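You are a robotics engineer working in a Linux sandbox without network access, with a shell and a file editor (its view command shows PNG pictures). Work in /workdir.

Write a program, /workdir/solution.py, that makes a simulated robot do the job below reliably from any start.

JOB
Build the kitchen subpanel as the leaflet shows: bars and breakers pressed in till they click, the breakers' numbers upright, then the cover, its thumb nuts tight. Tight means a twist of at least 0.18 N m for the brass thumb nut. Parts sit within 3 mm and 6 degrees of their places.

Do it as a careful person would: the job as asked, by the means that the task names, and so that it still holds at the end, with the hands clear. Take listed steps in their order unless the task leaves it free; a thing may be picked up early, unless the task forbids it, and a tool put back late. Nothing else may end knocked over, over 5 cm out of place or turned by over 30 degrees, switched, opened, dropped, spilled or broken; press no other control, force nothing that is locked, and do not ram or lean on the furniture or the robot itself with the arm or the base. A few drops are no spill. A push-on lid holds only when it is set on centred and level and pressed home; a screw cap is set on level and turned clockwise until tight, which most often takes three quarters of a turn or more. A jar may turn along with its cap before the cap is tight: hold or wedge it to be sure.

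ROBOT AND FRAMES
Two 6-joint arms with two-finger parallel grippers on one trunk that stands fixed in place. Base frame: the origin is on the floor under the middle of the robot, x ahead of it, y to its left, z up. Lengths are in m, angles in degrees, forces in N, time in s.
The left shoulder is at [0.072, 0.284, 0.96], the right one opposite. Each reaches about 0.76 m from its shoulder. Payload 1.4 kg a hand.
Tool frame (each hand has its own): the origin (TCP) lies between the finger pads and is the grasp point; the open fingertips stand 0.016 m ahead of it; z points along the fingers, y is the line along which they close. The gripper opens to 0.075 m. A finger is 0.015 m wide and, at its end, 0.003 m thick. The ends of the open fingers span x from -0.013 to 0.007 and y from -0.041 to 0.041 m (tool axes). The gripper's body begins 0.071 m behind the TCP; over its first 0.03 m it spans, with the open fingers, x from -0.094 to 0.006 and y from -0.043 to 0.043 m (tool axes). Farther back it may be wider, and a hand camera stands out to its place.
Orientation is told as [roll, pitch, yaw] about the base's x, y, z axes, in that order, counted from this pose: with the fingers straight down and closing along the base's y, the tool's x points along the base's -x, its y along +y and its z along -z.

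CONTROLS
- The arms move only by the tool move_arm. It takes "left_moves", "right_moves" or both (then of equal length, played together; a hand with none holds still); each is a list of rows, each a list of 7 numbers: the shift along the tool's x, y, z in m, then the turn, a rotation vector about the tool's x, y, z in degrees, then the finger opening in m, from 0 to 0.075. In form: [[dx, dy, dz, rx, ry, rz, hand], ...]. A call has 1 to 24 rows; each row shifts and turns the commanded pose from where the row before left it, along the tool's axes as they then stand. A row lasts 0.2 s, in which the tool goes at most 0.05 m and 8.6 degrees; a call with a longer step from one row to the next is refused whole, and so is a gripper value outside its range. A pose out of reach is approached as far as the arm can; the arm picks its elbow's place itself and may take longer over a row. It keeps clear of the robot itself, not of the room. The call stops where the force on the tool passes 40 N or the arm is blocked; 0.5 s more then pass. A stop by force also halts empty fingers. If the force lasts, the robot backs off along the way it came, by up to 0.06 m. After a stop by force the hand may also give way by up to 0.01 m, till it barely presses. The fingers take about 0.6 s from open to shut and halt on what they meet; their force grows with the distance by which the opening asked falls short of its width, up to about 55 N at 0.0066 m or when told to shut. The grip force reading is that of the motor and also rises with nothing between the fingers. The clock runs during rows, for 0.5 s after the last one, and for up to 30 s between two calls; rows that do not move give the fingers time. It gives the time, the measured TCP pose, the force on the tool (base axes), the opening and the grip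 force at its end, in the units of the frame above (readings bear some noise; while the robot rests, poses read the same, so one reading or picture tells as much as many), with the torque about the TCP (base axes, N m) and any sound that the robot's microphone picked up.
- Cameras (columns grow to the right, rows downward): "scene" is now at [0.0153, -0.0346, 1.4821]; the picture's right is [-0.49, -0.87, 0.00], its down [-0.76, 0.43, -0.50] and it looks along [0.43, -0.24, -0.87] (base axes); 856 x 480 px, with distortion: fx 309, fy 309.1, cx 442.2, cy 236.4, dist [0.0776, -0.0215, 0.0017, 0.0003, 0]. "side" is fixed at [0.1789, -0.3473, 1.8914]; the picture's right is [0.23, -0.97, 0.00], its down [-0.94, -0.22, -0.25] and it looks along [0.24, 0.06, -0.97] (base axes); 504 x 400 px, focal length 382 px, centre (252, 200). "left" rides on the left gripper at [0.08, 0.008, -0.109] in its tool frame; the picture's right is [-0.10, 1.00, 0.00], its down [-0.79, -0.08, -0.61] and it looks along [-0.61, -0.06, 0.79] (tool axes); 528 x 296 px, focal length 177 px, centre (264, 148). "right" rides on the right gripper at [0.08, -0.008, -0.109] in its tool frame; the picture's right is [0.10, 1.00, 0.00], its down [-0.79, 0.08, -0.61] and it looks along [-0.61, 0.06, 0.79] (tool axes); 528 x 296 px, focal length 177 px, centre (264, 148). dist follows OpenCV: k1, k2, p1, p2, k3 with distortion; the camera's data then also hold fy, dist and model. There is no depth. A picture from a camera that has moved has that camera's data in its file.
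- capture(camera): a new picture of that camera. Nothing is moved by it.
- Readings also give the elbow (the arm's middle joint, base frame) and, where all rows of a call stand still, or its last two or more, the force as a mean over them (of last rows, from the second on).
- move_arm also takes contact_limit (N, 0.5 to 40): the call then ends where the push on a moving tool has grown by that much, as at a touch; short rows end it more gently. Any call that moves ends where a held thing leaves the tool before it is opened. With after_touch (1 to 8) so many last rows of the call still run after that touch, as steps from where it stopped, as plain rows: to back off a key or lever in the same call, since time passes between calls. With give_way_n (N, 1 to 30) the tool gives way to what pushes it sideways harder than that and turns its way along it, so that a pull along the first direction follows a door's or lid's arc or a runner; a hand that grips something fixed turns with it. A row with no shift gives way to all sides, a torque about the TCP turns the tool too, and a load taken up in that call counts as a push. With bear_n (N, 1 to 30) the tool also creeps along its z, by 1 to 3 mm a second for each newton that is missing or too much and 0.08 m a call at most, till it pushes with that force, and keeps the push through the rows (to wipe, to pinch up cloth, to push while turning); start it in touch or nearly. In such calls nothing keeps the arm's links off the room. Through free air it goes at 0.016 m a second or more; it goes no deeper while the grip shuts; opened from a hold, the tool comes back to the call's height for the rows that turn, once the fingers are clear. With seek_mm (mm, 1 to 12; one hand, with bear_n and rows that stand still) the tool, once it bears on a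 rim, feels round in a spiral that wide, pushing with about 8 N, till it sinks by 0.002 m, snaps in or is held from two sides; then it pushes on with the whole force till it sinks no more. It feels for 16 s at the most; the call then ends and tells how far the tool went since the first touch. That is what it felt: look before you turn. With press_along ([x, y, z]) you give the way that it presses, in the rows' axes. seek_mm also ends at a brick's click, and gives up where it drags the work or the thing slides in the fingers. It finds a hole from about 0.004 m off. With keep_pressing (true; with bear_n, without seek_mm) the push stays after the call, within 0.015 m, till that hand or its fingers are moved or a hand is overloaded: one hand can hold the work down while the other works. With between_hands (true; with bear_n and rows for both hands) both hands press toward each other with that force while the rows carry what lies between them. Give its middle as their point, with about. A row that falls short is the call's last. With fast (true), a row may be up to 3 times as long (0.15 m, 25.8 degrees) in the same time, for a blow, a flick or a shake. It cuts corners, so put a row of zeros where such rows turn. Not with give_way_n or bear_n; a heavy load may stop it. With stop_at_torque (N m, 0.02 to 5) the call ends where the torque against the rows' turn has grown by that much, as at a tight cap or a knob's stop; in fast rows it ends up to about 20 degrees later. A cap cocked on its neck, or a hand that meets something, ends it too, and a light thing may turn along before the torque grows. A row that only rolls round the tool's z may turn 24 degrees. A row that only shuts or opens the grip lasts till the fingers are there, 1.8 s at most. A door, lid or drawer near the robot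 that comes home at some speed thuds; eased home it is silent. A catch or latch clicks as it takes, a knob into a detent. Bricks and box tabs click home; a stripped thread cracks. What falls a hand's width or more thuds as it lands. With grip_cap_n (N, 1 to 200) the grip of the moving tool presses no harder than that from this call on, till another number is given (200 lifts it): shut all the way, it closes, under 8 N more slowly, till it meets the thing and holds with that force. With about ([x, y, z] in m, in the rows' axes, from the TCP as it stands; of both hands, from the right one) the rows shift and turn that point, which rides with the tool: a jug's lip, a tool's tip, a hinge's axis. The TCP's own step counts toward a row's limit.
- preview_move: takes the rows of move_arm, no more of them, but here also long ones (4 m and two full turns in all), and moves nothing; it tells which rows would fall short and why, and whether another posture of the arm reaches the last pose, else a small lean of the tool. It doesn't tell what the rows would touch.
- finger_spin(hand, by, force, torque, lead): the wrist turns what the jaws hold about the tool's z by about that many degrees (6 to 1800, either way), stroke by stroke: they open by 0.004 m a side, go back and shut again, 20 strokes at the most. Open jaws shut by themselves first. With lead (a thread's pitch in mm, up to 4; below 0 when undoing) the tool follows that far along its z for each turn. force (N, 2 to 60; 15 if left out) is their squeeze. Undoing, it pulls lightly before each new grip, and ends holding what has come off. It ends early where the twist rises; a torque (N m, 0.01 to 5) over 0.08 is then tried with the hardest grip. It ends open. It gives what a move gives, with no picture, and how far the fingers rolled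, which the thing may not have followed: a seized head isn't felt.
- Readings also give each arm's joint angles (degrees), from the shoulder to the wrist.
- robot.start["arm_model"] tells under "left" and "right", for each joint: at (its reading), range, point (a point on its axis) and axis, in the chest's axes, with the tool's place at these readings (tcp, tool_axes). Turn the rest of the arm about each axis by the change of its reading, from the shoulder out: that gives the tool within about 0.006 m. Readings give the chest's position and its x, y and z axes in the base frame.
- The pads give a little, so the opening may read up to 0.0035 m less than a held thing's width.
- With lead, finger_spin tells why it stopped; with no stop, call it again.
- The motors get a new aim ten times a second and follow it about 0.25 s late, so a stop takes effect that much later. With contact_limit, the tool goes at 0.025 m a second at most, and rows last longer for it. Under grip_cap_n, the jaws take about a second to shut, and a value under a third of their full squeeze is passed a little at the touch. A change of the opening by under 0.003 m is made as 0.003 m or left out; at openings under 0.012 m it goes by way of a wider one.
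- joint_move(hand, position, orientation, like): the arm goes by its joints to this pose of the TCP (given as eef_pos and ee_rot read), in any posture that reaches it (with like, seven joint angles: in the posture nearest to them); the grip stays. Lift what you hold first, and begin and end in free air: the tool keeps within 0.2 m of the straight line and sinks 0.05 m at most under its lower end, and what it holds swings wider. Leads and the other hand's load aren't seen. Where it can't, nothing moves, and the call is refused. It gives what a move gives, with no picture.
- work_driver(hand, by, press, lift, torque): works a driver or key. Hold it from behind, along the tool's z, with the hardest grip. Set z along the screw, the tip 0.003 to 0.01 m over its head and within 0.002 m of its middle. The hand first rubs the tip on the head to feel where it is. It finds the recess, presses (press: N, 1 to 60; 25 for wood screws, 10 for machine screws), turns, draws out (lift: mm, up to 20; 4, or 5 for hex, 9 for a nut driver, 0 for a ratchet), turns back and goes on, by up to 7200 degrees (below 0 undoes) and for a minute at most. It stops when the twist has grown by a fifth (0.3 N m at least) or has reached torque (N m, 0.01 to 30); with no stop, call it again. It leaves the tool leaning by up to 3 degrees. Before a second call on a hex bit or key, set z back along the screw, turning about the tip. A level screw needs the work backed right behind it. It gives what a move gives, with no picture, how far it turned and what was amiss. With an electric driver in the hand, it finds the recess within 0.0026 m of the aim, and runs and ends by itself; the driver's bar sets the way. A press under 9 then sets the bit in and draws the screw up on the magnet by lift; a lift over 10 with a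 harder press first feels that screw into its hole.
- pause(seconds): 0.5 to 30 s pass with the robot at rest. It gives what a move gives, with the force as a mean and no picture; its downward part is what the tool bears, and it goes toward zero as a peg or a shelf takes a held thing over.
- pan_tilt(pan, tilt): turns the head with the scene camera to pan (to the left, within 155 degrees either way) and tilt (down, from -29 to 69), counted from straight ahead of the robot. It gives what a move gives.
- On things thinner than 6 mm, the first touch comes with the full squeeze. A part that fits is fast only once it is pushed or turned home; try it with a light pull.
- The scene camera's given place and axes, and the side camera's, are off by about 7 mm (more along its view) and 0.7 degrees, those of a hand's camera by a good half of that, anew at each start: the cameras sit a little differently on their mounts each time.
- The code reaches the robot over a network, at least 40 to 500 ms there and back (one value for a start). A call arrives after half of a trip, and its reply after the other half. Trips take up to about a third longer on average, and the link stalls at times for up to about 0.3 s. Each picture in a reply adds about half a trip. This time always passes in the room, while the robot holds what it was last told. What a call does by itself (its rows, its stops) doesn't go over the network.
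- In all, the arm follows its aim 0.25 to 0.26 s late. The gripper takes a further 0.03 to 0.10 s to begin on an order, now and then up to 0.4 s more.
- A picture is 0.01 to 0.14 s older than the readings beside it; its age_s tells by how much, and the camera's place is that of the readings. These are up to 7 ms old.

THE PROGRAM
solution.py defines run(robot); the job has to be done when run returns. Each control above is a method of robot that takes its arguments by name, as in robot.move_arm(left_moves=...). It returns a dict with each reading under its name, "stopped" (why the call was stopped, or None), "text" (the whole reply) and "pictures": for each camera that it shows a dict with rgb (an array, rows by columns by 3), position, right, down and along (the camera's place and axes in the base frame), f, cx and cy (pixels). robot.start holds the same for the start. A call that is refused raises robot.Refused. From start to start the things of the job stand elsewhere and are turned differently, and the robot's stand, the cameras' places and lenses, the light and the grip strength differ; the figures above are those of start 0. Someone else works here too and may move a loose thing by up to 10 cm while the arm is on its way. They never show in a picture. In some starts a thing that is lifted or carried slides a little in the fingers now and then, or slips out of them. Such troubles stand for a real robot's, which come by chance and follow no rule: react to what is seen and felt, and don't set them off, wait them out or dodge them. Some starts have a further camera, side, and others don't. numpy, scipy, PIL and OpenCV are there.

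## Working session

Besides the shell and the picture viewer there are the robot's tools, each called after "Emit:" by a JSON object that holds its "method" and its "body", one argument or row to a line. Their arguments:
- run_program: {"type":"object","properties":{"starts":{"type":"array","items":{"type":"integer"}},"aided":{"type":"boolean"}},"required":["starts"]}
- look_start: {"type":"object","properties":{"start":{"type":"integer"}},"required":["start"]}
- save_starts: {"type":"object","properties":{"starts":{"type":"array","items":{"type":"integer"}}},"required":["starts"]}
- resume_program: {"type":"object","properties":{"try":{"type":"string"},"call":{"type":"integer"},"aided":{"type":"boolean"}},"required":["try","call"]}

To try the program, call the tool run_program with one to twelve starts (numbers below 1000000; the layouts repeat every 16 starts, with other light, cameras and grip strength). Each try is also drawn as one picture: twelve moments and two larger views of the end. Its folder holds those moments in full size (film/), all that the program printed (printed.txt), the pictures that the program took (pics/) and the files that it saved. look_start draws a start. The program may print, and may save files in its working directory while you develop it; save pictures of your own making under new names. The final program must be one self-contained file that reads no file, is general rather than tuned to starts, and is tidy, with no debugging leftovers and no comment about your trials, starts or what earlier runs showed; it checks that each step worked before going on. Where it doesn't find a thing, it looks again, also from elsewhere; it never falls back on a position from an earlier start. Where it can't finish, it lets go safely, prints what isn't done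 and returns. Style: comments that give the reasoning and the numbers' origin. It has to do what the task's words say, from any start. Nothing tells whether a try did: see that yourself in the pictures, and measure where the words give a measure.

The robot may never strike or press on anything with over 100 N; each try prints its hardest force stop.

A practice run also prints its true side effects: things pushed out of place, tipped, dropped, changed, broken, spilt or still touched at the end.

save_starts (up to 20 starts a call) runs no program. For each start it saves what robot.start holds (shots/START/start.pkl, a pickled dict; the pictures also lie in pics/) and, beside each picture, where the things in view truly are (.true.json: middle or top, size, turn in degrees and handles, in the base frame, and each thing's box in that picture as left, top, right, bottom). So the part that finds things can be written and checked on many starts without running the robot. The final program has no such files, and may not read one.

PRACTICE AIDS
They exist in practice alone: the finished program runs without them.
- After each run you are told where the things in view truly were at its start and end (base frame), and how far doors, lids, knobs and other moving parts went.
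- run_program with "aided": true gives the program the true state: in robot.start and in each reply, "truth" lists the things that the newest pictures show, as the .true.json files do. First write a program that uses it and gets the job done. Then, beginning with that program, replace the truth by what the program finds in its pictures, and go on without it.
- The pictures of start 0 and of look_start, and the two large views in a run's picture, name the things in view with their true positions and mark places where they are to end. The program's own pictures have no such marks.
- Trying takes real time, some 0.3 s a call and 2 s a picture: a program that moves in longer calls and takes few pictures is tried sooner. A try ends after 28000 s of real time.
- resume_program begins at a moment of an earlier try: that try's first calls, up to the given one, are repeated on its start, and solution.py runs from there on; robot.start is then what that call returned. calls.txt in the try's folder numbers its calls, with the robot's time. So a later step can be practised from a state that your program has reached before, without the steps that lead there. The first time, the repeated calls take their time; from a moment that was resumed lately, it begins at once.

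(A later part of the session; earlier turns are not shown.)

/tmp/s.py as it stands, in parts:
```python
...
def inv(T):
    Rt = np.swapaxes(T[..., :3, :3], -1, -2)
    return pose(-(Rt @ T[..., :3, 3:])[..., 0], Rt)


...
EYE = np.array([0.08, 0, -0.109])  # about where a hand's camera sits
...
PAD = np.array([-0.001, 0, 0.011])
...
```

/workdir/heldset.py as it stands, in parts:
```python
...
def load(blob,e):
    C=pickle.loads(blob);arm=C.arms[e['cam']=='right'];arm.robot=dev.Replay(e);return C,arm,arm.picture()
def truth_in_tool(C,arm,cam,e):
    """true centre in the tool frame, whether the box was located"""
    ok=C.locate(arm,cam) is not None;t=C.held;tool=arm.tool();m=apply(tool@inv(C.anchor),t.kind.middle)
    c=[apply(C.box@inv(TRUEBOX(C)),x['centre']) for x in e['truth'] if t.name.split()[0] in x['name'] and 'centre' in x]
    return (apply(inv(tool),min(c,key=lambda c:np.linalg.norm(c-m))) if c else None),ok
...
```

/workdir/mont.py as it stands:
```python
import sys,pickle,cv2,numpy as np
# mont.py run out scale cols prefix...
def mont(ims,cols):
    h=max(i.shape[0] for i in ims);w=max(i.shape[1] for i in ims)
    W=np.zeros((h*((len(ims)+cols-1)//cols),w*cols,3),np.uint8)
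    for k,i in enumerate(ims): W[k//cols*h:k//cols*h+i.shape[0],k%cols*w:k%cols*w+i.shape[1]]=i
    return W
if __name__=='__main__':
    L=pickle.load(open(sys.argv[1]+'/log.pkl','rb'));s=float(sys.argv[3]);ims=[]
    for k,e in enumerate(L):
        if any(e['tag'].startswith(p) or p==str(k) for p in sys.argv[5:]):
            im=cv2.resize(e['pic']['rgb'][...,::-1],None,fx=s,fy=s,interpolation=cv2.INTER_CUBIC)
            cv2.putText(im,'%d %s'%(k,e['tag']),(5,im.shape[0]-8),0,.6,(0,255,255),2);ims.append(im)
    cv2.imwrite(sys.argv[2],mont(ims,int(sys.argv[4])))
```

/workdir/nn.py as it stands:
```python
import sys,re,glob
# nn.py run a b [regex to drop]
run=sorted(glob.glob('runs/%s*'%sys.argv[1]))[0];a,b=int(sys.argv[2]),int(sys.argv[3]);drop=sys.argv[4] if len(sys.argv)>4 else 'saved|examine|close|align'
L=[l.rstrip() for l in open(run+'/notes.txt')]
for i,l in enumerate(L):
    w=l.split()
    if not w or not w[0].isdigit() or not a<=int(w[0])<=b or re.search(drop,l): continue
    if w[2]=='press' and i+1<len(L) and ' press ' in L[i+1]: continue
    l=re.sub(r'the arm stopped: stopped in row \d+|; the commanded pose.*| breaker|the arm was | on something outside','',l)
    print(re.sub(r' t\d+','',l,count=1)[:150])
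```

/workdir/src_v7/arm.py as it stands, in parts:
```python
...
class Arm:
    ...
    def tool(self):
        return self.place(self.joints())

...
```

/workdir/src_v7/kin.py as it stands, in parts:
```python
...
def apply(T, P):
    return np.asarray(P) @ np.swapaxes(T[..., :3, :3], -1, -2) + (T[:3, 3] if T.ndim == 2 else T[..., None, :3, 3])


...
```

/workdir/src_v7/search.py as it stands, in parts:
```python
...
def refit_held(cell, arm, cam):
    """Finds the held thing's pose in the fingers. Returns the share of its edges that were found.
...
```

```bash
cd /workdir; cat src/arm.py src/devlog.py; cat heldset.py theld.py
```

```text
from parts import *

# Joint 1 has this much slack between motor and link.
SLACK = rad([0.15, 0, 0, 0, 0, 0])
# The joints' stiffness (N m a radian), from pressing on the bench, and how far each may jump when it breaks loose.
STIFFNESS, JUMP = np.array([85, 80, 80, 11.5, 11.5, 11]), rad([0.08, 0.3, 0.3, 0.1, 0.1, 0.1])
SUBSETS = np.indices((2,) * 6).reshape(6, -1).T.astype(bool)


def friction(q):
    """How far friction holds each joint behind its command. That of joints 2 and 4 grows with the weight they bear."""
    fore, hand = q[1] + q[2], q[1] + q[2] + q[3]
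    load = 0.98 * np.sin(q[1]) + 0.54 * np.cos(fore) + 0.13 * np.sin(fore) - 0.19 * np.sin(hand)
    return rad([0.16, 0.12 + 0.5 * abs(load), 0.38, 0.17 + 0.3 * abs(np.sin(hand)), 0.35, 0.3])


class Setback(Exception):
    """A step did not go as meant; what is held has to be put down, and the bench looked at anew."""


class Stopped(Setback):
    """The robot ended a move early."""


class Arm:
    """One arm: turns its readings into true poses, and true poses into rows of move_arm."""

    def __init__(self, robot, hand):
        self.robot, self.hand, self.mount = robot, hand, mount(hand)
        # Unknown and learnt from pictures: six joint offsets and the shift of the arm's base.
        self.bias, self.doubt = np.zeros(9), np.diag(np.r_[rad([2.0] * 6), [0.015] * 3] ** 2)
        self.fix, self.play, self.clicks = np.eye(4), np.zeros(6), 0
        self.load = 0.0  # the opening at which the fingers hold something
        self.wound = np.zeros(6)  # what the command has been moved on by without the tool following
        self.read = self.aim = reading(robot.start, hand)
        self.take(robot.start)
        self.opening = min(self.width, 0.075)

    def take(self, reply):
        read = reading(reply, self.hand)
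        self.play = np.clip(self.play + read - self.read, -SLACK, SLACK)
        self.read, self.reply, self.width = read, reply, reply[self.hand + "_gripper_width"]
        self.force = np.array(reply.get(self.hand + "_mean force", reply[self.hand + "_ft_force"]))

    def joints(self):
        return self.read - self.play + self.bias[:6]

    def place(self, joints):
        return self.fix @ pose(self.bias[6:]) @ forward(self.hand, joints)

    def tool(self):
        return self.place(self.joints())

    def solve(self, T):
        return inverse(self.hand, inv(self.fix @ pose(self.bias[6:])) @ T)

    def picture(self):
        cam = Camera(self.robot, self.hand)
        cam.T = self.tool() @ self.mount
        hide_gripper(cam, self.mount, self.width)
        return cam

    def learn(self, eye, spread):
        """Kalman update of the bias from a camera pose that a picture of the box gave."""
        def expected(bias):
            return pose(bias[6:]) @ forward(self.hand, self.read - self.play + bias[:6]) @ self.mount

        def gap(A, B):
            return np.r_[(inv(A) @ B)[:3, 3], logm(A[:3, :3].T @ B[:3, :3])]

        T = expected(self.bias)
        J = np.array([gap(T, expected(self.bias + 1e-5 * e)) / 1e-5 for e in np.eye(9)]).T
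        # What constant offsets don't explain: about 1 mm and 0.2 degrees.
        S = J @ self.doubt @ J.T + spread + np.diag(np.r_[[0.001] * 3, rad([0.2] * 3)] ** 2)
        K = self.doubt @ J.T @ np.linalg.inv(S)
        self.bias, self.doubt = self.bias + K @ gap(T, eye), self.doubt - K @ S @ K.T

    def believe(self, eye):
        """Takes a camera pose seen in a picture as the truth for the moves close by."""
        self.fix = eye @ inv(self.tool() @ self.mount) @ self.fix

    def rows(self, joints, shift, turn):
        """How many rows of this shift (m) and turn (degrees) each step between the joint angles takes."""
        T = forward(self.hand, joints)
        D = inv(T[:-1]) @ T[1:]
        return np.maximum(np.linalg.norm(D[:, :3, 3], axis=1) / shift, np.linalg.norm(logm(D[:, :3, :3]), axis=1) / rad(turn))

    def follow(self, joints, speed=0.2, touch=False, bend=0.0, turning=37, **options):
        """Runs through true joint angles at this speed (m/s) and turning (degrees/s) at most.

        With touch, the way may end against something."""
        way = np.array([self.joints()] + list(joints))
        fine = np.concatenate([way[:1]] + [np.linspace(a, b, 25)[1:] for a, b in zip(way, way[1:])])
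        rows = np.r_[0, np.cumsum(self.rows(fine, 0.2 * speed, 0.2 * turning) + 1e-9)]
        marks = np.linspace(0, rows[-1], int(rows[-1]) + 2)
        way = np.stack([np.interp(marks, rows, column) for column in fine.T], 1)
        # Each moving joint is led by its friction and slack; one that is to stay keeps its command, if that is in bounds.
        lead, aims, band = np.zeros(6), [self.aim], friction(self.read)
        for k in range(1, len(way)):
            step = way[min(k + 1, len(way) - 1)] - way[k - 1]
            lead = np.where(np.abs(step) > rad(0.06), np.sign(step), lead)
            stay = self.read + np.clip(self.aim - self.read, -band, band) + way[k] - way[0]
            aims.append(bend + np.where(lead == 0, stay, way[k] - self.bias[:6] + lead * (friction(way[k]) + SLACK)))
        self.drive(aims, lead, touch, **options)
        self.wound = np.zeros(6)

    def drive(self, aims, lead, touch=False, **options):
        """Runs the aims, and then works out where the command stands: it drifts by about 0.3 mm per root of mm moved."""
        before = self.read
        self.command(aims, **options)
        band, moved = friction(self.read), self.read - before
        # In free air each joint is inside its friction band, and one that has moved as it was led is near the edge.
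        lag = np.clip(aims[-1] - self.read, -band, band)
        lag += 0.6 * (moved * lead > rad(0.12)) * (lead * band - lag)
        self.aim = aims[-1] if touch else self.read + lag
        self.wound = self.wound + aims[-1] - self.aim

    def command(self, aims, shift=0.048, **options):
        """Sends joint aims as rows, split to stay within this shift and within what move_arm takes (0.05 m, 8.6 degrees)."""
        pieces = self.rows(np.array(aims), shift, 8.3).astype(int) + 1
        T = forward(self.hand, np.concatenate([aims[:1]] + [np.linspace(a, b, n + 1)[1:] for a, b, n in zip(aims, aims[1:], pieces)]))
        self.send([[*D[:3, 3], *np.degrees(logm(D[:3, :3])), self.opening] for D in inv(T[:-1]) @ T[1:]], **options)

    def send(self, moves, **options):
        for k in range(0, len(moves), 24):
            self.take(self.robot.move_arm(**{self.hand + "_moves": np.array(moves[k:k + 24], float).tolist()}, **options))
            self.clicks += "snap" in str(self.reply.get("heard"))
            stop = self.reply["stopped"] or next((key for key in self.reply if "out of reach" in key), None)
            if stop:
                self.aim = self.read
                raise Stopped(stop)
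            if self.width < self.load - 0.004:
                raise Setback("the fingers lost their hold")

    def line(self, *poses, speed=0.1, touch=False, bend=0.0):
        """Moves the tool along straight lines through true poses."""
        steps, start = [], self.tool()
        for T in poses:
            shift, turn = T[:3, 3] - start[:3, 3], logm(start[:3, :3].T @ T[:3, :3])
            n = int(max(np.linalg.norm(shift) / 0.01, np.linalg.norm(turn) / rad(4))) + 1
            steps += [pose(start[:3, 3] + shift * k / n, start[:3, :3] @ expm(turn * k / n)) for k in range(1, n + 1)]
            start = T
        self.follow(self.solve(np.array(steps))[0], speed, touch, bend)

    def nudge(self, J, want):
        """One short move by want, to which the joints add J per radian. Returns what it was expected to bring.

        Turning a joint round takes its command through the friction band, and that way adds drift. So of all subsets
        of the joints the one with the least expected miss moves."""
        band, shifts, best = friction(self.read), jacobian(self.hand, self.read)[:3], (np.inf,)
        for subset in SUBSETS[1:]:
            A = J * subset
            step = np.linalg.solve(A.T @ A + 1e-4 * np.eye(6), A.T @ want)
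            lead = np.sign(step) * subset
            extra = subset * (lead * (band + SLACK) - self.play - self.aim + self.read)
            cost = ((J @ step - want) ** 2).sum() + 2e-4 * min(np.linalg.norm(shifts @ (step + extra)), 0.02)
            cost += ((0.2 * J * extra) ** 2 + (A * JUMP) ** 2).sum()
            if cost < best[0]:
                best = cost, step, extra, lead
        self.drive(np.linspace(self.aim, self.aim + best[1] + best[2], 3), best[3])
        return J @ best[1]

    def settle(self, T, within, about, height=0.25, turn=0.04, tries=4):
        """Short moves till a point of the tool is where it would be at T. Returns the miss that is left.

        Joint 2 has by far the most friction, so a miss along its arc counts only by the factor height, a turn by turn."""
        J, weights = jacobian(self.hand, self.joints(), about), np.diag([1, 1, height, turn, turn, turn])
        weights[:2, 2] = -J[:2, 1] / J[2, 1]
        if tries and np.linalg.norm(weights @ offset(self.tool(), T, about)) > 0.008:
            self.line(T)
        miss = weights @ offset(self.tool(), T, about)
        for _ in range(tries):
            if np.linalg.norm(miss) < within:
                break
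            before, expected = miss, self.nudge(weights @ J, miss)
            miss = weights @ offset(self.tool(), T, about)
            if (before - miss) @ expected > 0.35 * expected @ expected:
                self.wound = np.zeros(6)
            elif (np.abs(self.wound) > 2 * friction(self.read) + rad(0.3)).any():
                # More than friction holds the arm back: it touches something.
                self.aim = self.aim + self.wound
                self.relax()
                break
        return np.linalg.norm(miss)

    def over(self, T, height, about):
        """The pose from which joint 2 alone lowers a point of the tool by this height to where it is at T."""
        joints = self.solve(T)[0]
        joints[1] += height / jacobian(self.hand, joints, about)[2, 1]
        return self.place(joints)

    def bend(self, force, about):
        """How far the command has to lie beyond the joints for a point of the tool to bear with this force."""
        return np.asarray(force, float) @ jacobian(self.hand, self.joints(), about)[:3] / STIFFNESS

    def lower(self, T, about):
        """Sinks by joint 2 alone till a point of the tool is as low as at T, or bears on something. Returns the readings due.

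        It isn't known how much of its friction band the command has yet to cross, so no step is longer than the way left."""
        lever, band, arm_moves = jacobian(self.hand, self.joints(), about)[2, 1], friction(self.read)[1], False
        for _ in range(5):
            left, aim = offset(self.tool(), T, about)[2] / lever, self.aim.copy()
            if left < rad(0.1):
                break
            aim[1] += left
            self.command([self.aim, aim, aim], 0.006)
            share = 1 - offset(self.tool(), T, about)[2] / lever / left
            stuck, arm_moves = arm_moves and share < 0.4, arm_moves or share * left > rad(0.15)
            if arm_moves:
                aim[1] = self.read[1] + band if share > 0.6 else max(aim[1], self.read[1] + band)
            self.aim = aim
            if stuck or aim[1] > self.read[1] + 3 * band:
                break
        return self.read + np.eye(6)[1] * offset(self.tool(), T, about)[2] / lever

    def push(self, forces, about, joints, speed=0.05):
        """Sets the command off from these joint readings so that a point of the tool bears with each of the forces in turn."""
        aims = list(joints + self.bend(np.atleast_2d(forces), about) + friction(joints) * np.eye(6)[1])
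        self.command([self.aim] + aims + aims[-1:] * 2, 0.2 * speed)
        self.aim = aims[-1]

    def relax(self):
        """Takes the command back to where the tool is, so that it doesn't spring when it comes free."""
        band = friction(self.read) / 2
        self.drive([self.aim, self.read + np.clip(self.aim - self.read, -band, band)], np.zeros(6), True)
        self.wound = np.zeros(6)

    def grip(self, opening, **options):
        self.opening, self.load = float(np.clip(opening, 0, 0.075)), 0.0
        self.send([[0] * 6 + [self.opening]], **options)
"""Development only: notes and marked-up pictures."""
from colours import *
import os,time,resource
class D: robot=None;n=0;f=None
def six(T): return np.r_[T[:3,3]*1e3,np.degrees(logm(T[:3,:3]))]
def fmt(v,n=1): return '['+' '.join('%.*f'%(n,x) for x in np.ravel(v))+']'
def mmd(v): return fmt(np.asarray(v)*[1e3,1e3,1e3,57.3,57.3,57.3])
def note(*a,loud=False):
    s='%d t%.0f '%(D.robot.n,D.robot.last['t']) if D.robot else ''
    s+=' '.join(map(str,a))
    if D.robot is None or loud: print(s,flush=True)
    if D.robot:
        D.f=D.f or open('notes.txt','w');D.f.write(s+'\n');D.f.flush()
def truly(C,thing,T):
    """truth minus belief (mm), box-relative, for the nearest true thing of that kind in the last picture"""
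    tr=getattr(D.robot,'truth',None) if D.robot else None
    if not tr: return ''
    bx=TRUEBOX(C);m=apply(bx@inv(C.box)@T,thing.kind.middle)
    c=[np.array(t['centre'])-m for t in tr if thing.name.split()[0] in t['name'] and 'centre' in t]
    return 'T'+fmt(min(c,key=np.linalg.norm)*1e3) if c else ''
def TRUEBOX(C): return pose((*(C.box[:2,3]/.05).round()*.05,.73))
def show(cell,cam,poses=(),thing=None,arm=None):
    if D.robot is None: return
    shapes=[(BOX,cell.box)]+[(t.shape,t.T) for t in cell.things if t.T is not None and t is not thing]+[(thing.shape,T) for T in poses]
    e=Edges(cam,shapes,range(len(shapes)),BENCH)
    im=cv2.resize(cam.rgb[:240,:,::-1] if cam.name!='scene' else cam.rgb[...,::-1],None,fx=2,fy=2,interpolation=cv2.INTER_CUBIC);im=(255*(im/255.)**.7).astype('uint8')
    for u,w in zip(e.uv,e.which): cv2.circle(im,tuple(((u+.5)*16-4).round().astype(int)),5,(255,0,255) if w>=len(shapes)-len(poses) else (0,255,0),-1,cv2.LINE_AA,3)
    cv2.putText(im,str(D.robot.n),(5,im.shape[0]-8),0,.7,(0,255,255),2)
    os.makedirs('m',exist_ok=True);cv2.imwrite('m/%d.jpg'%D.robot.n,im)
def save(C,name):
    import pickle
    r=C.robot;C.robot=None
    for a in C.arms: a.robot=None
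    os.makedirs('c',exist_ok=True);pickle.dump(C,open('c/%d.cell'%r.n,'wb'));note('saved',name,'cpu %.0f rss %d'%(time.process_time(),resource.getrusage(0).ru_maxrss/1024))
    C.robot=r
    for a in C.arms: a.robot=r
def snap(C,tag):
    import pickle
    r=C.robot
    if D.robot is None: return
    C.robot=None
    for a in C.arms: a.robot=None
    with open('snap.pk','ab') as f: pickle.dump((r.n,tag,pickle.dumps(C)),f)
    C.robot=r
    for a in C.arms: a.robot=r
def restore(robot,run,n):
    import pickle
    C=pickle.load(open('/workdir/runs/%s/c/%d.cell'%(run,n),'rb'));C.robot=robot;robot.n=n
    for a in C.arms: a.robot=robot;a.wound=np.zeros(6)
    for t in C.things: t.__dict__.setdefault('pulled',0);t.__dict__.setdefault('strayed',False)
    C.__dict__.setdefault('arm',C.arms[0]);C.__dict__.setdefault('origin',None);C.__dict__.setdefault('slid',False)
    return C
def restof(k,T): return 'USSEEX'[int(np.argmax(k.rests[:,2,:3]@T[2,:3]))]
def desc(t,steps):
    k=t.kind;o=restof(k,t.T)+fmt(t.middle[:2]*1e3,0)
    for a,g,A,B in steps:
        lean=lambda T:np.degrees(np.arccos(-(T@k.tools[g])[2,2]))
        o+='-%s%s%.0f/%.0f-%s'%(a.hand[0],'xyz'[np.abs(k.tools[g][:3,1]).argmax()],lean(A),lean(B),restof(k,B))
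    return o
import sys,os,pickle,glob
os.environ['OPENBLAS_NUM_THREADS']='1'
sys.path[:0]=['/workdir/src','/workdir']
from work import *
import dev
cv2.setNumThreads(1)
def load(blob,e):
    C=pickle.loads(blob);arm=C.arms[e['cam']=='right'];arm.robot=dev.Replay(e);return C,arm,arm.picture()
def truth_in_tool(C,arm,cam,e):
    """true centre in the tool frame, whether the box was located"""
    ok=C.locate(arm,cam) is not None;t=C.held;tool=arm.tool();m=apply(tool@inv(C.anchor),t.kind.middle)
    c=[apply(C.box@inv(TRUEBOX(C)),x['centre']) for x in e['truth'] if t.name.split()[0] in x['name'] and 'centre' in x]
    return (apply(inv(tool),min(c,key=lambda c:np.linalg.norm(c-m))) if c else None),ok
if __name__=='__main__':
    out=[]
    for f in sorted(glob.glob('data/held_*.pk')):
        for pics in pickle.load(open(f,'rb')):
            G=None;cs=[]
            for blob,e in pics:
                C,arm,cam=load(blob,e);G=C.anchor if G is None else G;C.anchor=G
                c,ok=truth_in_tool(C,arm,cam,e)
                if c is not None: cs.append((e['n'],c-apply(inv(G),C.held.kind.middle),ok,-arm.tool()[2,:3]))
            if cs:
                out.append((f[-5:-3],C.held.name,G,cs))
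                good=[c for c in cs if c[2]] or cs;d=good[0][1]
                if np.hypot(d[0],d[2])>.0055: print(f[-5:-3],cs[0][0],C.held.name[:5],'xyz'[np.abs(G[:3,1]).argmax()],' '.join(fmt(c[1]*1e3,0)+'?'*(not c[2]) for c in cs[:3]),'g0',fmt(-(C.held.T@G)[2,[0,2]],1),'g',fmt(cs[0][3][[0,2]],1),'pad-mid',fmt((apply(inv(G),C.held.kind.middle)-PAD)[[0,2]]*1e3,0))
    pickle.dump(out,open('data/heldtruth.pk','wb'));print(len(out))
from heldset import *
import time
D=pickle.load(open('data/held3.pk','rb'));rows=[];t0=time.time()
for d in D:
    st=None
    for blob,e in d['pics']:
        C,arm,cam=load(blob,e);C.anchor=d['G'];C.down=d['g0'];C.grasp,C.slid=st or (d['G'],False)
        sh=refit_held(C,arm,cam);st=C.grasp,C.slid;m=C.held.kind.middle
        tr=d['c']-apply(inv(d['G']),m);err=apply(inv(C.grasp),m)-d['c'];rows.append((d['name'],err,tr))
        if np.linalg.norm(err)>.004 or C.slid:
            g,s,dd,P,b=C.last_held
            print(d['run'],e['n'],d['name'][:5],'true',fmt(tr*1e3,0),'err',fmt(err*1e3,0),b,fmt(g,2),fmt(s,2),fmt(dd,2),[fmt((apply(T,m)-apply(inv(d['G']),m))[[0,2]]*1e3,0) for T in P])
for n in ('bar','breaker'):
    E=np.array([r[1] for r in rows if n in r[0]])*1e3;print(n,len(E),fmt(np.median(E,0)),fmt(np.percentile(np.abs(E),90,0)))
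print(time.time()-t0)
```

```bash
cd /workdir; cat ed.py; cat > theld4.py <<'E'
from heldset import *
import time
rows=[];t0=time.time()
for s in (sys.argv[1:] or '17 18 20 23 28 29 30 31'.split()):
  for pics in pickle.load(open('data/h40_%s.pk'%s,'rb')):
    st=None
    for blob,e in pics:
        C,arm,cam=load(blob,e)
        if st: C.grasp,C.slid=st
        sh=refit_held(C,arm,cam);st=C.grasp,C.slid;m=C.held.kind.middle
        c,ok=truth_in_tool(C,arm,cam,e)
        if c is None: continue
        tr=c-apply(inv(C.anchor),m);err=apply(inv(C.grasp),m)-c
        el=np.degrees(np.arcsin((arm.tool()[2,:3]@(EYE-PAD))/np.linalg.norm(EYE-PAD)))
        if ok: rows.append((C.held.name,err,tr))
        if ok and (np.linalg.norm(err)>.005 or C.slid):
            g,sx,dd,P,b=C.last_held
            print(s,e['n'],C.held.name[:5],'el%.0f'%el,'true',fmt(tr*1e3,0),'err',fmt(err*1e3,0),b,fmt(g,2),fmt(sx,2),fmt(dd,2),''.join(fmt((apply(T,m)-apply(inv(C.anchor),m))[[0,2]]*1e3,0) for T in P))
for n in ('bar','breaker'):
    E=np.array([r[1] for r in rows if n in r[0]])*1e3
    if len(E): print(n,len(E),fmt(np.median(E,0)),fmt(np.percentile(np.abs(E),90,0)))
print(time.time()-t0)
E
python theld4.py
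```

```text
def sub(f,a,b,n=1):
    f='/workdir/src/%s.py'%f;s=open(f).read();assert s.count(a)>=1,(f,a);open(f,'w').write(s.replace(a,b) if n==0 else s.replace(a,b,n))
def cut(f,a,b,new):
    f='/workdir/src/%s.py'%f;s=open(f).read();i=s.index(a);j=s.index(b,i) if b else len(s);open(f,'w').write(s[:i]+new+s[j:])
17 107 groun el5 true [3 -0 0] err [-16 0 18] 3 [0.08 0.27 0.21 0.22] [0.49 0.73 0.73 0.77] [0.01 0.17 0.16 0.16] [1 0][-15 26][-9 14][-13 19]
17 136 groun el68 true [-10 0 4] err [12 -0 -2] 0 [0.86 0.97 0.81 1.09] [0.47 0.36 0.32 0.48] [0.07 0.17 0.17 inf] [2 2][-16 24][-9 33][-12 11]
17 158 groun el67 true [-9 0 3] err [12 -0 -2] 0 [0.90 1.14 0.98 0.81] [0.47 0.56 0.34 0.30] [0.09 inf 0.15 0.16] [3 2][-12 8][-16 27][-7 28]
17 181 groun el5 true [4 6 4] err [-6 -6 -5] 0 [0.54 0.50 0.55 0.45] [0.65 0.61 0.66 0.55] [0.03 0.18 inf 0.20] [-2 -1][-9 8][-2 0][-12 12]
17 200 groun el7 true [3 -0 -5] err [-3 0 4] 0 [0.85 0.87 0.55 0.76] [0.46 0.65 0.39 0.33] [0.01 inf 0.15 inf] [0 -0][5 2][2 1][2 5]
17 360 groun el26 true [2 -0 -5] err [-3 0 4] 0 [1.12 1.11 0.95 0.06] [0.53 0.47 0.35 0.25] [0.01 inf inf 0.17] [-1 -1][3 -0][0 10][12 18]
17 363 groun el25 true [2 0 -5] err [-3 -0 4] 0 [1.27 1.27 1.14 0.25] [0.52 0.43 0.34 0.23] [0.02 inf inf 0.16] [-1 -1][2 2][0 9][11 22]
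17 372 groun el24 true [3 0 -5] err [-4 -0 4] 0 [1.40 1.44 1.32 0.16] [0.58 0.50 0.43 0.19] [0.01 inf 0.20 0.17] [-1 -1][3 0][4 6][9 22]
17 377 groun el25 true [3 -0 -4] err [-4 1 4] 0 [1.24 1.30 1.08 0.27] [0.56 0.62 0.38 0.26] [0.02 inf inf 0.17] [-1 -1][0 -2][0 10][12 17]
17 440 groun el7 true [3 -0 -7] err [-3 0 6] 0 [0.85 0.61 0.86 0.61] [0.40 0.37 0.42 0.37] [0.02 inf inf inf] [-1 -1][3 2][-2 -2][3 2]
17 445 groun el6 true [3 -0 -6] err [-4 0 5] 0 [0.60 0.37 0.51 -0.08] [0.50 0.52 0.28 0.12] [0.05 inf inf 0.16] [-1 -1][3 1][4 2][13 15]
17 455 groun el5 true [3 -0 -5] err [-4 0 4] 0 [0.63 0.45 0.53 0.00] [0.54 0.54 0.45 0.00] [0.05 inf inf 0.17] [-1 -1][3 1][4 2][17 17]
17 534 groun el6 true [4 0 -4] err [-5 -0 3] 0 [0.89 0.93 0.92 -1.02] [0.69 0.72 0.56 0.05] [0.05 inf inf 0.21] [-1 -1][1 -4][4 3][21 13]
17 539 groun el6 true [3 1 -5] err [-2 -1 5] 0 [0.84 0.73 1.02 0.00] [0.08 0.46 0.79 0.00] [0.00 inf inf 0.17] [1 0][0 1][2 2][20 19]
17 560 groun el16 true [4 0 -8] err [-0 1 9] 1 [1.21 1.43 1.31 0.72] [0.46 0.50 0.50 0.39] [0.09 0.16 0.19 0.15] [-2 -1][4 1][6 5][7 16]
17 562 groun el10 true [3 0 -8] err [1 0 10] 2 [1.12 1.29 1.31 1.08 1.23] [0.39 0.39 0.46 0.44 0.45] [0.04 0.17 0.17 inf 0.19] [-2 -1][5 2][5 2][2 11][6 5]
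17 586 groun el16 true [4 0 -7] err [-5 0 6] 0 [1.27 1.39 1.11 1.20] [0.46 0.45 0.42 0.44] [0.03 0.16 inf 0.22] [-1 -1][4 2][2 13][7 9]
17 592 groun el16 true [3 1 -7] err [-4 -0 6] 0 [1.09 1.38 0.97 1.04] [0.47 0.56 0.43 0.47] [0.03 inf inf 0.22] [-1 -0][5 -4][3 12][7 9]
17 597 groun el16 true [4 0 -7] err [0 0 9] 1 [1.18 1.31 1.06 1.14] [0.43 0.45 0.43 0.48] [0.03 0.16 inf 0.22] [-1 -0][4 3][3 12][7 9]
17 602 groun el12 true [4 0 -7] err [-5 -0 7] 0 [1.09 1.35 1.20 1.10 1.07] [0.45 0.52 0.43 0.49 0.51] [0.02 inf 0.16 0.19 0.22] [-1 -0][6 -2][4 2][5 6][7 8]
17 665 groun el25 true [9 -0 -6] err [-8 0 7] 0 [1.23 1.20 1.23 0.70] [0.35 0.26 0.43 0.21] [0.02 0.16 inf 0.19] [1 1][2 5][-4 11][9 13]
17 670 groun el22 true [9 -1 -6] err [-9 1 7] 0 [1.24 1.33 1.23 1.27] [0.37 0.36 0.41 0.37] [0.02 0.16 inf inf] [1 1][3 4][-4 11][0 7]
17 675 groun el21 true [9 -0 -6] err [-9 0 7] 0 [1.18 1.25 1.15 1.18] [0.43 0.44 0.44 0.36] [0.01 0.15 inf inf] [1 1][3 3][-4 11][1 7]
17 680 groun el21 true [9 -0 -6] err [-8 1 6] 0 [1.14 1.19 1.15 1.23] [0.44 0.43 0.47 0.41] [0.03 0.16 inf 0.15] [1 1][1 6][-4 11][1 6]
17 761 groun el26 true [6 -0 -9] err [-8 0 7] 0 [1.24 1.28 1.14 0.55] [0.49 0.50 0.34 0.26] [0.06 inf inf 0.18] [-2 -2][-3 4][0 7][7 14]
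17 765 groun el25 true [6 -1 -8] err [-8 1 7] 0 [1.19 1.27 1.06 0.91] [0.49 0.50 0.38 0.28] [0.06 inf inf 0.17] [-2 -2][-2 4][-1 8][6 10]
17 774 groun el24 true [6 -1 -9] err [-8 1 7] 0 [1.34 1.33 1.12 0.60] [0.53 0.38 0.44 0.24] [0.06 inf inf 0.17] [-2 -2][1 4][-3 10][8 14]
17 780 groun el25 true [6 -1 -9] err [-8 1 7] 0 [1.24 1.26 1.04 0.63] [0.52 0.41 0.29 0.24] [0.07 inf inf 0.18] [-2 -2][1 2][-1 13][7 14]
17 836 groun el16 true [1 -0 -11] err [-2 1 11] 0 [1.27 1.26 0.77 0.12] [0.41 0.50 0.35 0.24] [0.02 0.18 0.18 0.17] [-1 -1][3 -1][6 11][12 19]
17 841 groun el15 true [1 -0 -12] err [-1 1 10] 0 [1.21 1.24 1.12 0.75] [0.49 0.53 0.53 0.38] [0.02 0.18 0.24 inf] [-1 -1][3 -1][6 4][3 12]
17 846 groun el14 true [1 0 -12] err [-1 0 10] 0 [1.16 1.21 0.66 0.19] [0.51 0.56 0.36 0.35] [0.03 0.18 0.18 0.15] [-1 -1][3 -1][8 8][9 15]
17 851 groun el14 true [1 -0 -12] err [-1 0 10] 0 [1.17 1.22 0.80 0.24] [0.43 0.53 0.38 0.38] [0.01 0.18 0.18 0.16] [-1 -1][3 -0][7 7][10 16]
20 81 groun el7 true [1 1 -6] err [-1 -1 6] 0 [1.23 1.05 1.04 1.08] [0.47 0.17 0.76 0.39] [0.00 0.15 0.17 0.17] [1 0][-4 7][-4 17][-2 13]
20 86 groun el6 true [1 1 -5] err [-18 -1 35] 1 [0.63 0.85 0.69 0.83] [0.35 0.48 0.34 0.38] [0.02 0.16 0.15 0.17] [2 1][-17 30][-13 22][-7 14]
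20 119 groun el7 true [1 -1 -6] err [-15 1 15] 1 [0.45 0.65 0.10 0.53] [0.67 0.64 0.58 0.26] [0.08 0.18 0.15 0.17] [5 3][-14 10][-24 16][-14 32]
20 125 groun el13 true [2 0 -5] err [-4 0 4] 0 [1.42 1.19 1.07 1.20 1.04] [0.60 0.56 0.52 0.58 0.39] [0.01 0.16 0.16 0.16 0.17] [-2 -1][-12 11][-0 10][-12 11][-3 18]
20 131 groun el9 true [1 1 -5] err [-13 -1 16] 2 [0.70 0.97 1.15 0.94] [0.70 0.35 0.53 0.44] [0.08 0.15 0.16 0.15] [5 3][-17 25][-12 11][-20 18]
20 137 groun el10 true [2 0 -5] err [-14 -0 16] 3 [0.78 0.99 0.93 1.00 0.81] [0.68 0.57 0.56 0.58 0.27] [0.08 0.16 0.16 0.16 0.17] [5 3][-13 11][-19 20][-12 11][-12 29]
20 193 groun el27 true [0 -0 -6] err [-3 1 4] 0 [1.38 1.26 1.03 1.02] [0.70 0.69 0.44 0.62] [0.08 0.16 0.17 0.16] [-3 -2][-5 1][-2 14][-9 6]
20 342 groun el72 true [-8 -1 1] err [10 1 1] 0 [0.90 0.95 0.76 0.61] [0.61 0.39 0.28 0.28] [0.07 0.15 0.16 0.17] [2 2][-15 21][-7 27][-9 33]
20 344 groun el65 true [-8 -1 2] err [11 1 -0] 0 [0.91 0.90 0.92 0.78] [0.59 0.37 0.43 0.34] [0.08 0.16 0.16 0.18] [2 2][-17 24][-14 21][-9 31]
20 370 groun el27 true [0 -1 -6] err [-2 2 5] 0 [1.20 1.20 1.01 1.01] [0.70 0.66 0.61 0.50] [0.02 inf 0.16 0.15] [-1 -1][-2 -1][-10 8][-6 18]
23 511 neutr el84 true [2 1 -10] err [-1 -0 8] 0 [1.85 1.81 1.76 1.45] [0.80 0.70 0.72 0.54] [0.05 inf 0.24 0.15] [0 -2][-0 0][-0 3][-9 12]
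28 219 groun el5 true [2 0 2] err [-4 -0 -3] 0 [-0.76 -0.77 -0.76 -0.77] [0.90 0.44 0.55 0.44] [0.07 0.15 0.16 0.16] [-2 -2][-22 25][-10 11][-17 19]
28 221 groun el4 true [2 1 2] err [-4 -0 -4] 0 [-0.87 -0.87 -0.90 -0.88] [0.90 0.44 0.44 0.90] [0.07 0.15 0.16 0.15] [-2 -2][-22 25][-17 19][-9 7]
30 71 groun el65 true [-10 0 3] err [12 0 -1] 0 [0.77 0.82 0.62 0.76] [0.53 0.46 0.33 0.22] [0.10 0.15 0.15 0.15] [2 2][-6 14][1 23][-11 34]
30 76 groun el64 true [-10 -0 3] err [12 1 -1] 0 [0.71 0.57 0.45 0.78] [0.48 0.37 0.48 0.47] [0.09 0.16 0.20 0.15] [2 2][3 19][9 13][-6 14]
30 79 groun el63 true [-9 -0 4] err [3 1 9] 3 [0.75 0.61 0.63 0.84] [0.44 0.38 0.27 0.47] [0.05 0.16 0.15 0.16] [1 1][3 19][-5 31][-6 13]
30 85 groun el64 true [-10 1 4] err [11 -0 -3] 0 [0.76 0.81 0.83 0.84 0.85] [0.43 0.49 0.40 0.41 0.47] [0.04 0.15 0.16 0.15 0.19] [1 1][-4 12][-17 25][-11 19][-5 10]
30 158 groun el65 true [-10 0 -1] err [10 -0 2] 0 [0.80 0.78 0.52 0.77] [0.51 0.18 0.17 0.18] [0.01 0.16 0.20 0.15] [1 0][-19 28][-6 34][-20 25]
30 162 groun el64 true [-10 -0 -1] err [10 0 2] 0 [0.76 0.75 0.80 0.58] [0.52 0.23 0.30 0.18] [0.01 0.17 0.15 0.19] [1 0][-19 28][-16 18][-6 30]
30 170 groun el65 true [-9 -0 -1] err [10 1 2] 0 [0.73 0.17 0.42 0.67] [0.51 0.13 0.16 0.19] [0.01 0.15 0.16 0.15] [1 0][-20 28][-6 32][-9 25]
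30 176 groun el64 true [-10 0 -1] err [10 0 1] 0 [0.76 0.77 0.54 0.72] [0.52 0.19 0.17 0.28] [0.01 0.15 0.16 0.16] [1 0][-20 28][-7 34][-10 25]
30 227 groun el61 true [-10 0 7] err [12 -0 -4] 0 [0.94 0.99 0.96 0.95] [0.59 0.43 0.42 0.65] [0.07 0.15 0.15 0.15] [1 3][-13 24][-14 28][1 6]
30 247 groun el60 true [-11 0 9] err [7 -0 9] 1 [0.71 0.78 0.78 0.17] [0.44 0.67 0.39 0.55] [0.01 0.15 0.15 0.18] [-0 1][-4 18][-15 30][17 21]
30 252 groun el60 true [-11 0 10] err [9 -0 5] 1 [0.63 0.69 0.76 0.14 0.17] [0.51 0.69 0.52 0.52 0.52] [0.05 0.16 0.17 0.15 0.16] [1 2][-2 15][-14 27][18 20][16 25]
30 257 groun el60 true [-10 -0 9] err [9 0 5] 1 [0.86 0.92 0.95 0.93 0.94] [0.48 0.69 0.54 0.68 0.47] [0.05 0.16 0.16 0.16 0.15] [1 2][-2 14][-8 23][-2 16][-15 31]
30 262 groun el58 true [-11 -0 9] err [9 1 2] 4 [0.86 0.87 0.88 0.82 0.92] [0.53 0.67 0.66 0.45 0.66] [0.06 0.16 0.16 0.17 0.16] [1 2][-1 13][-3 16][-9 30][-2 11]
30 332 groun el64 true [-10 -1 0] err [11 1 1] 0 [0.34 -0.20 0.40 0.43] [0.44 0.29 0.22 0.33] [0.03 0.15 0.15 0.16] [1 1][18 11][-14 26][-10 13]
30 337 groun el65 true [-9 -1 1] err [10 1 1] 0 [0.41 0.43 0.50 -0.10] [0.47 0.19 0.36 0.32] [0.03 0.15 0.16 0.16] [1 1][-16 31][-9 13][16 13]
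30 342 groun el64 true [-9 -0 -0] err [10 0 2] 0 [0.33 -0.20 0.41 0.45] [0.42 0.31 0.30 0.19] [0.02 0.15 0.15 0.16] [1 1][18 12][-9 14][-17 23]
30 347 groun el65 true [-9 0 0] err [10 0 1] 0 [0.39 -0.12 0.49 0.49] [0.44 0.30 0.13 0.32] [0.03 0.16 0.15 0.16] [1 1][16 13][-17 24][-9 13]
30 422 groun el64 true [-9 0 -1] err [9 -0 2] 0 [0.42 0.59 0.58 0.55] [0.39 0.19 0.20 0.28] [0.01 0.15 0.15 0.15] [0 1][-24 27][-17 22][-10 12]
30 427 groun el66 true [-9 -1 -2] err [10 1 3] 0 [0.54 0.67 0.62 0.59] [0.44 0.17 0.34 0.24] [0.01 0.16 0.15 0.15] [0 1][-17 28][-6 9][-11 17]
30 432 groun el66 true [-9 0 -2] err [9 -0 3] 0 [0.51 0.61 0.59 0.58] [0.43 0.29 0.13 0.23] [0.01 0.15 0.15 0.15] [0 1][-10 13][-17 27][-14 19]
30 440 groun el67 true [-9 0 -3] err [9 -0 4] 0 [0.59 0.69 0.65 0.69] [0.44 0.33 0.15 0.21] [0.01 0.15 0.17 0.15] [0 1][-8 12][-16 29][-13 21]
31 46 groun el84 true [-1 0 0] err [2 -0 5] 1 [1.07 1.10 0.86 0.98] [0.54 0.87 0.42 0.59] [0.00 0.17 0.16 0.15] [-1 -0][1 6][-5 2][-6 8]
31 374 groun el68 true [3 0 -5] err [-2 -0 5] 0 [1.34 1.03 1.08 0.94] [0.62 0.37 0.40 0.31] [0.02 0.15 0.15 0.15] [0 -0][5 9][-2 15][-3 30]
bar 212 [-0.8 0.0 1.4] [9.6 0.8 6.6]
200.86447286605835
```

```bash
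cd /workdir; ls runs | tail -12; python nn.py 040_start30 130 180 | cut -c1-210; cat mx.py
```

```text
038_start21
038_start22
038_start23
039_start18
040_start17
040_start18
040_start20
040_start23
040_start28
040_start29
040_start30
040_start31
134 worked [7.0 -8.0 -2.7 -3.2]
135 watch [2.3 -7.1 0.5 2.5 -0.7 0.8] held 0.49 [1.2 0.1 -9.0 0.4 4.9 -0.4] slid 1300 0.57 T[-0.7 7.7 0.8]
136 SETBACK ground bar the bar doesn't find its pocket
138 carry to 0 0.0
140 watch [6.3 8.3 24.7 1.5 -0.1 -0.0] held 0.37 [-1.8 0.1 -1.0 -0.2 1.0 -0.2]  504 0.28 T[12.2 2.6 4.3]
144 down [-1.9 -0.2 -0.7 -0.2 0.6 -0.0] [-4.7 -0.9 -3.8 -0.6 1.1 0.0] [-4.4 -1.0 -3.4 -0.7 1.0 0.0]
146 next ground bar 6.4 0.1
146 plan ground bar E[397 504]-lx60/38-U
155 gripped [0.3 0.5 -0.3 0.6 -0.3 -0.3] w 13.4 of 14.0, open 34 [0 0 40]
156 carry to 13 4.7
158 watch [0.2 1.2 11.5 0.7 -0.7 -0.3] held 0.51 [-0.7 -0.2 -0.4 0.3 -0.2 -0.2]  1308 0.60 T[1.4 9.9 -3.3]
162 watch [-0.0 0.1 -0.6 0.3 -0.0 -0.0] held 0.52 [-0.7 -0.1 -0.4 0.3 -0.3 -0.2]  1294 0.59 T[1.8 9.8 -3.2]
169 worked [0.5 -12.7 -6.8 -7.4]
170 watch [0.7 -9.5 4.2 -0.9 -0.7 -1.2] held 0.51 [-0.6 -0.2 -0.3 0.2 -0.1 -0.2]  1248 0.57 T[2.0 9.2 -2.9]
176 watch [0.0 2.2 -0.3 -0.5 -0.2 0.0] held 0.52 [-0.5 -0.2 -0.3 0.2 -0.2 -0.2]  1309 0.60 T[1.8 9.5 -3.5]
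import sys,cv2,glob
from mont import mont
# mx.py cols scale RUN:n ... (nearest picture at or before n)
s=float(sys.argv[2]);ims=[]
for a in sys.argv[3:]:
    r,n=a.split(':');run=sorted(glob.glob('runs/%s*'%r))[0]
    n=max(k for k in (int(f.split('/')[-1][:-4]) for f in glob.glob(run+'/m/*.jpg')) if k<=int(n))
    ims.append(cv2.resize(cv2.imread('%s/m/%d.jpg'%(run,n)),(int(1056*s),int(480*s)),interpolation=cv2.INTER_AREA))
cv2.imwrite('v/a.png',mont(ims,int(sys.argv[1])))
```

```bash
cd /workdir; grep -n "examine\|close" runs/040_start30/notes.txt | head -30 | cut -c1-220; python mx.py 2 0.9 040_start30:150 040_start30:158 040_start30:71 040_start30:66
```

```text
5:45 t152 examine ground bar [0.70 0.70 0.69 0.69] [0.54 0.54 0.54 0.54] [1235] 2 True [0 0 -0 -0 0 -180]
6:45 t152 close located 1175 0.52 [1.1 -1.2 -1.6] [-0.1 0.1 -0.2]
14:62 t184 examine ground bar [0.92] [0.47] [1322] 0 True [2 0 1 0 -1 -0]
15:62 t184 close located 611 0.43 [-0.2 1.1 1.0] [0.1 0.9 0.2]
40:149 t324 examine ground bar [1.12] [0.68] [1376] 0 True [-1 0 -4 0 -0 0]
41:149 t324 close located 625 0.40 [-0.8 1.4 1.1] [0.2 0.9 -0.2]
63:220 t442 examine ground bar [1.03] [0.48] [982] 0 True [2 0 5 -0 1 -0]
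64:220 t442 close located 560 0.41 [1.1 -2.2 -0.0] [0.3 0.3 -0.2]
75:240 t479 examine ground bar [1.04] [0.48] [942] 0 True [-2 0 3 0 -1 -0]
76:240 t479 close located 578 0.41 [0.9 -2.2 -0.5] [0.3 -0.0 -0.3]
101:325 t619 examine ground bar [0.73] [0.45] [1633] 0 True [-3 0 -6 0 -1 -0]
102:325 t619 close  685 0.38 [0.4 -1.1 -0.7] [0.3 2.5 -1.7]
126:415 t763 examine ground bar [0.88] [0.43] [1742] 0 True [0 0 3 0 -0 0]
127:415 t763 close  701 0.36 [-0.1 -1.5 -0.1] [0.6 3.2 -1.5]
148:479 t875 examine ground bar [0.90 0.87 0.87 0.66] [0.67 0.64 0.64 0.23] [1450] 0 True [5 0 -5 -0 0 -0]
149:479 t875 close  0 0.00 [0.0 0.0 0.0] [0.4 0.0 -0.0]
157:499 t910 examine ground bar [1.10 0.98 1.11 1.10] [0.49 0.38 0.48 0.49] [372] 0 True [-2 0 1 0 0 -0]
158:499 t910 close located 386 0.73 [-0.7 1.9 1.3] [-0.0 0.1 0.3]
181:574 t1037 examine ground bar [1.08 1.08 0.89] [0.51 0.53 0.30] [393] 1 True [-2 0 2 -0 2 0]
182:574 t1037 close located 389 0.75 [-0.6 1.3 0.7] [0.0 0.0 0.2]
196:615 t1112 examine neutral bar [1.08 1.29 1.29 0.72] [0.38 0.78 0.78 0.57] [1693] 1 True [15 -4 7 0 -90 0]
197:615 t1112 close located 704 0.48 [-0.1 -0.2 1.1] [0.1 -0.2 0.4]
202:618 t1120 examine neutral bar [-1.10 0.53] [0.18 0.68] [331] 1 True [-6 49 0 0 0 1]
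203:618 t1120 close located 2270 0.59 [2.2 -0.9 -1.4] [-0.1 0.1 -0.0]
208:621 t1130 examine neutral bar [0.11] [0.52] [1677] 0 True [-5 0 0 0 0 1]
209:621 t1130 close  710 0.40 [-0.5 -2.4 1.3] [0.0 -2.1 2.2]
217:640 t1164 examine neutral bar [1.15 0.56 0.42 1.14] [0.74 0.41 0.36 0.74] [904] 0 True [5 0 0 0 0 1]
218:640 t1164 close located 1099 0.44 [1.3 1.5 0.0] [0.1 0.1 0.2]
232:675 t1228 examine neutral bar [1.58] [0.61] [1259] 0 True [0 0 0 -0 -0 0]
233:675 t1228 close  859 0.36 [-0.9 -4.8 1.8] [-0.3 -2.5 1.3]
```

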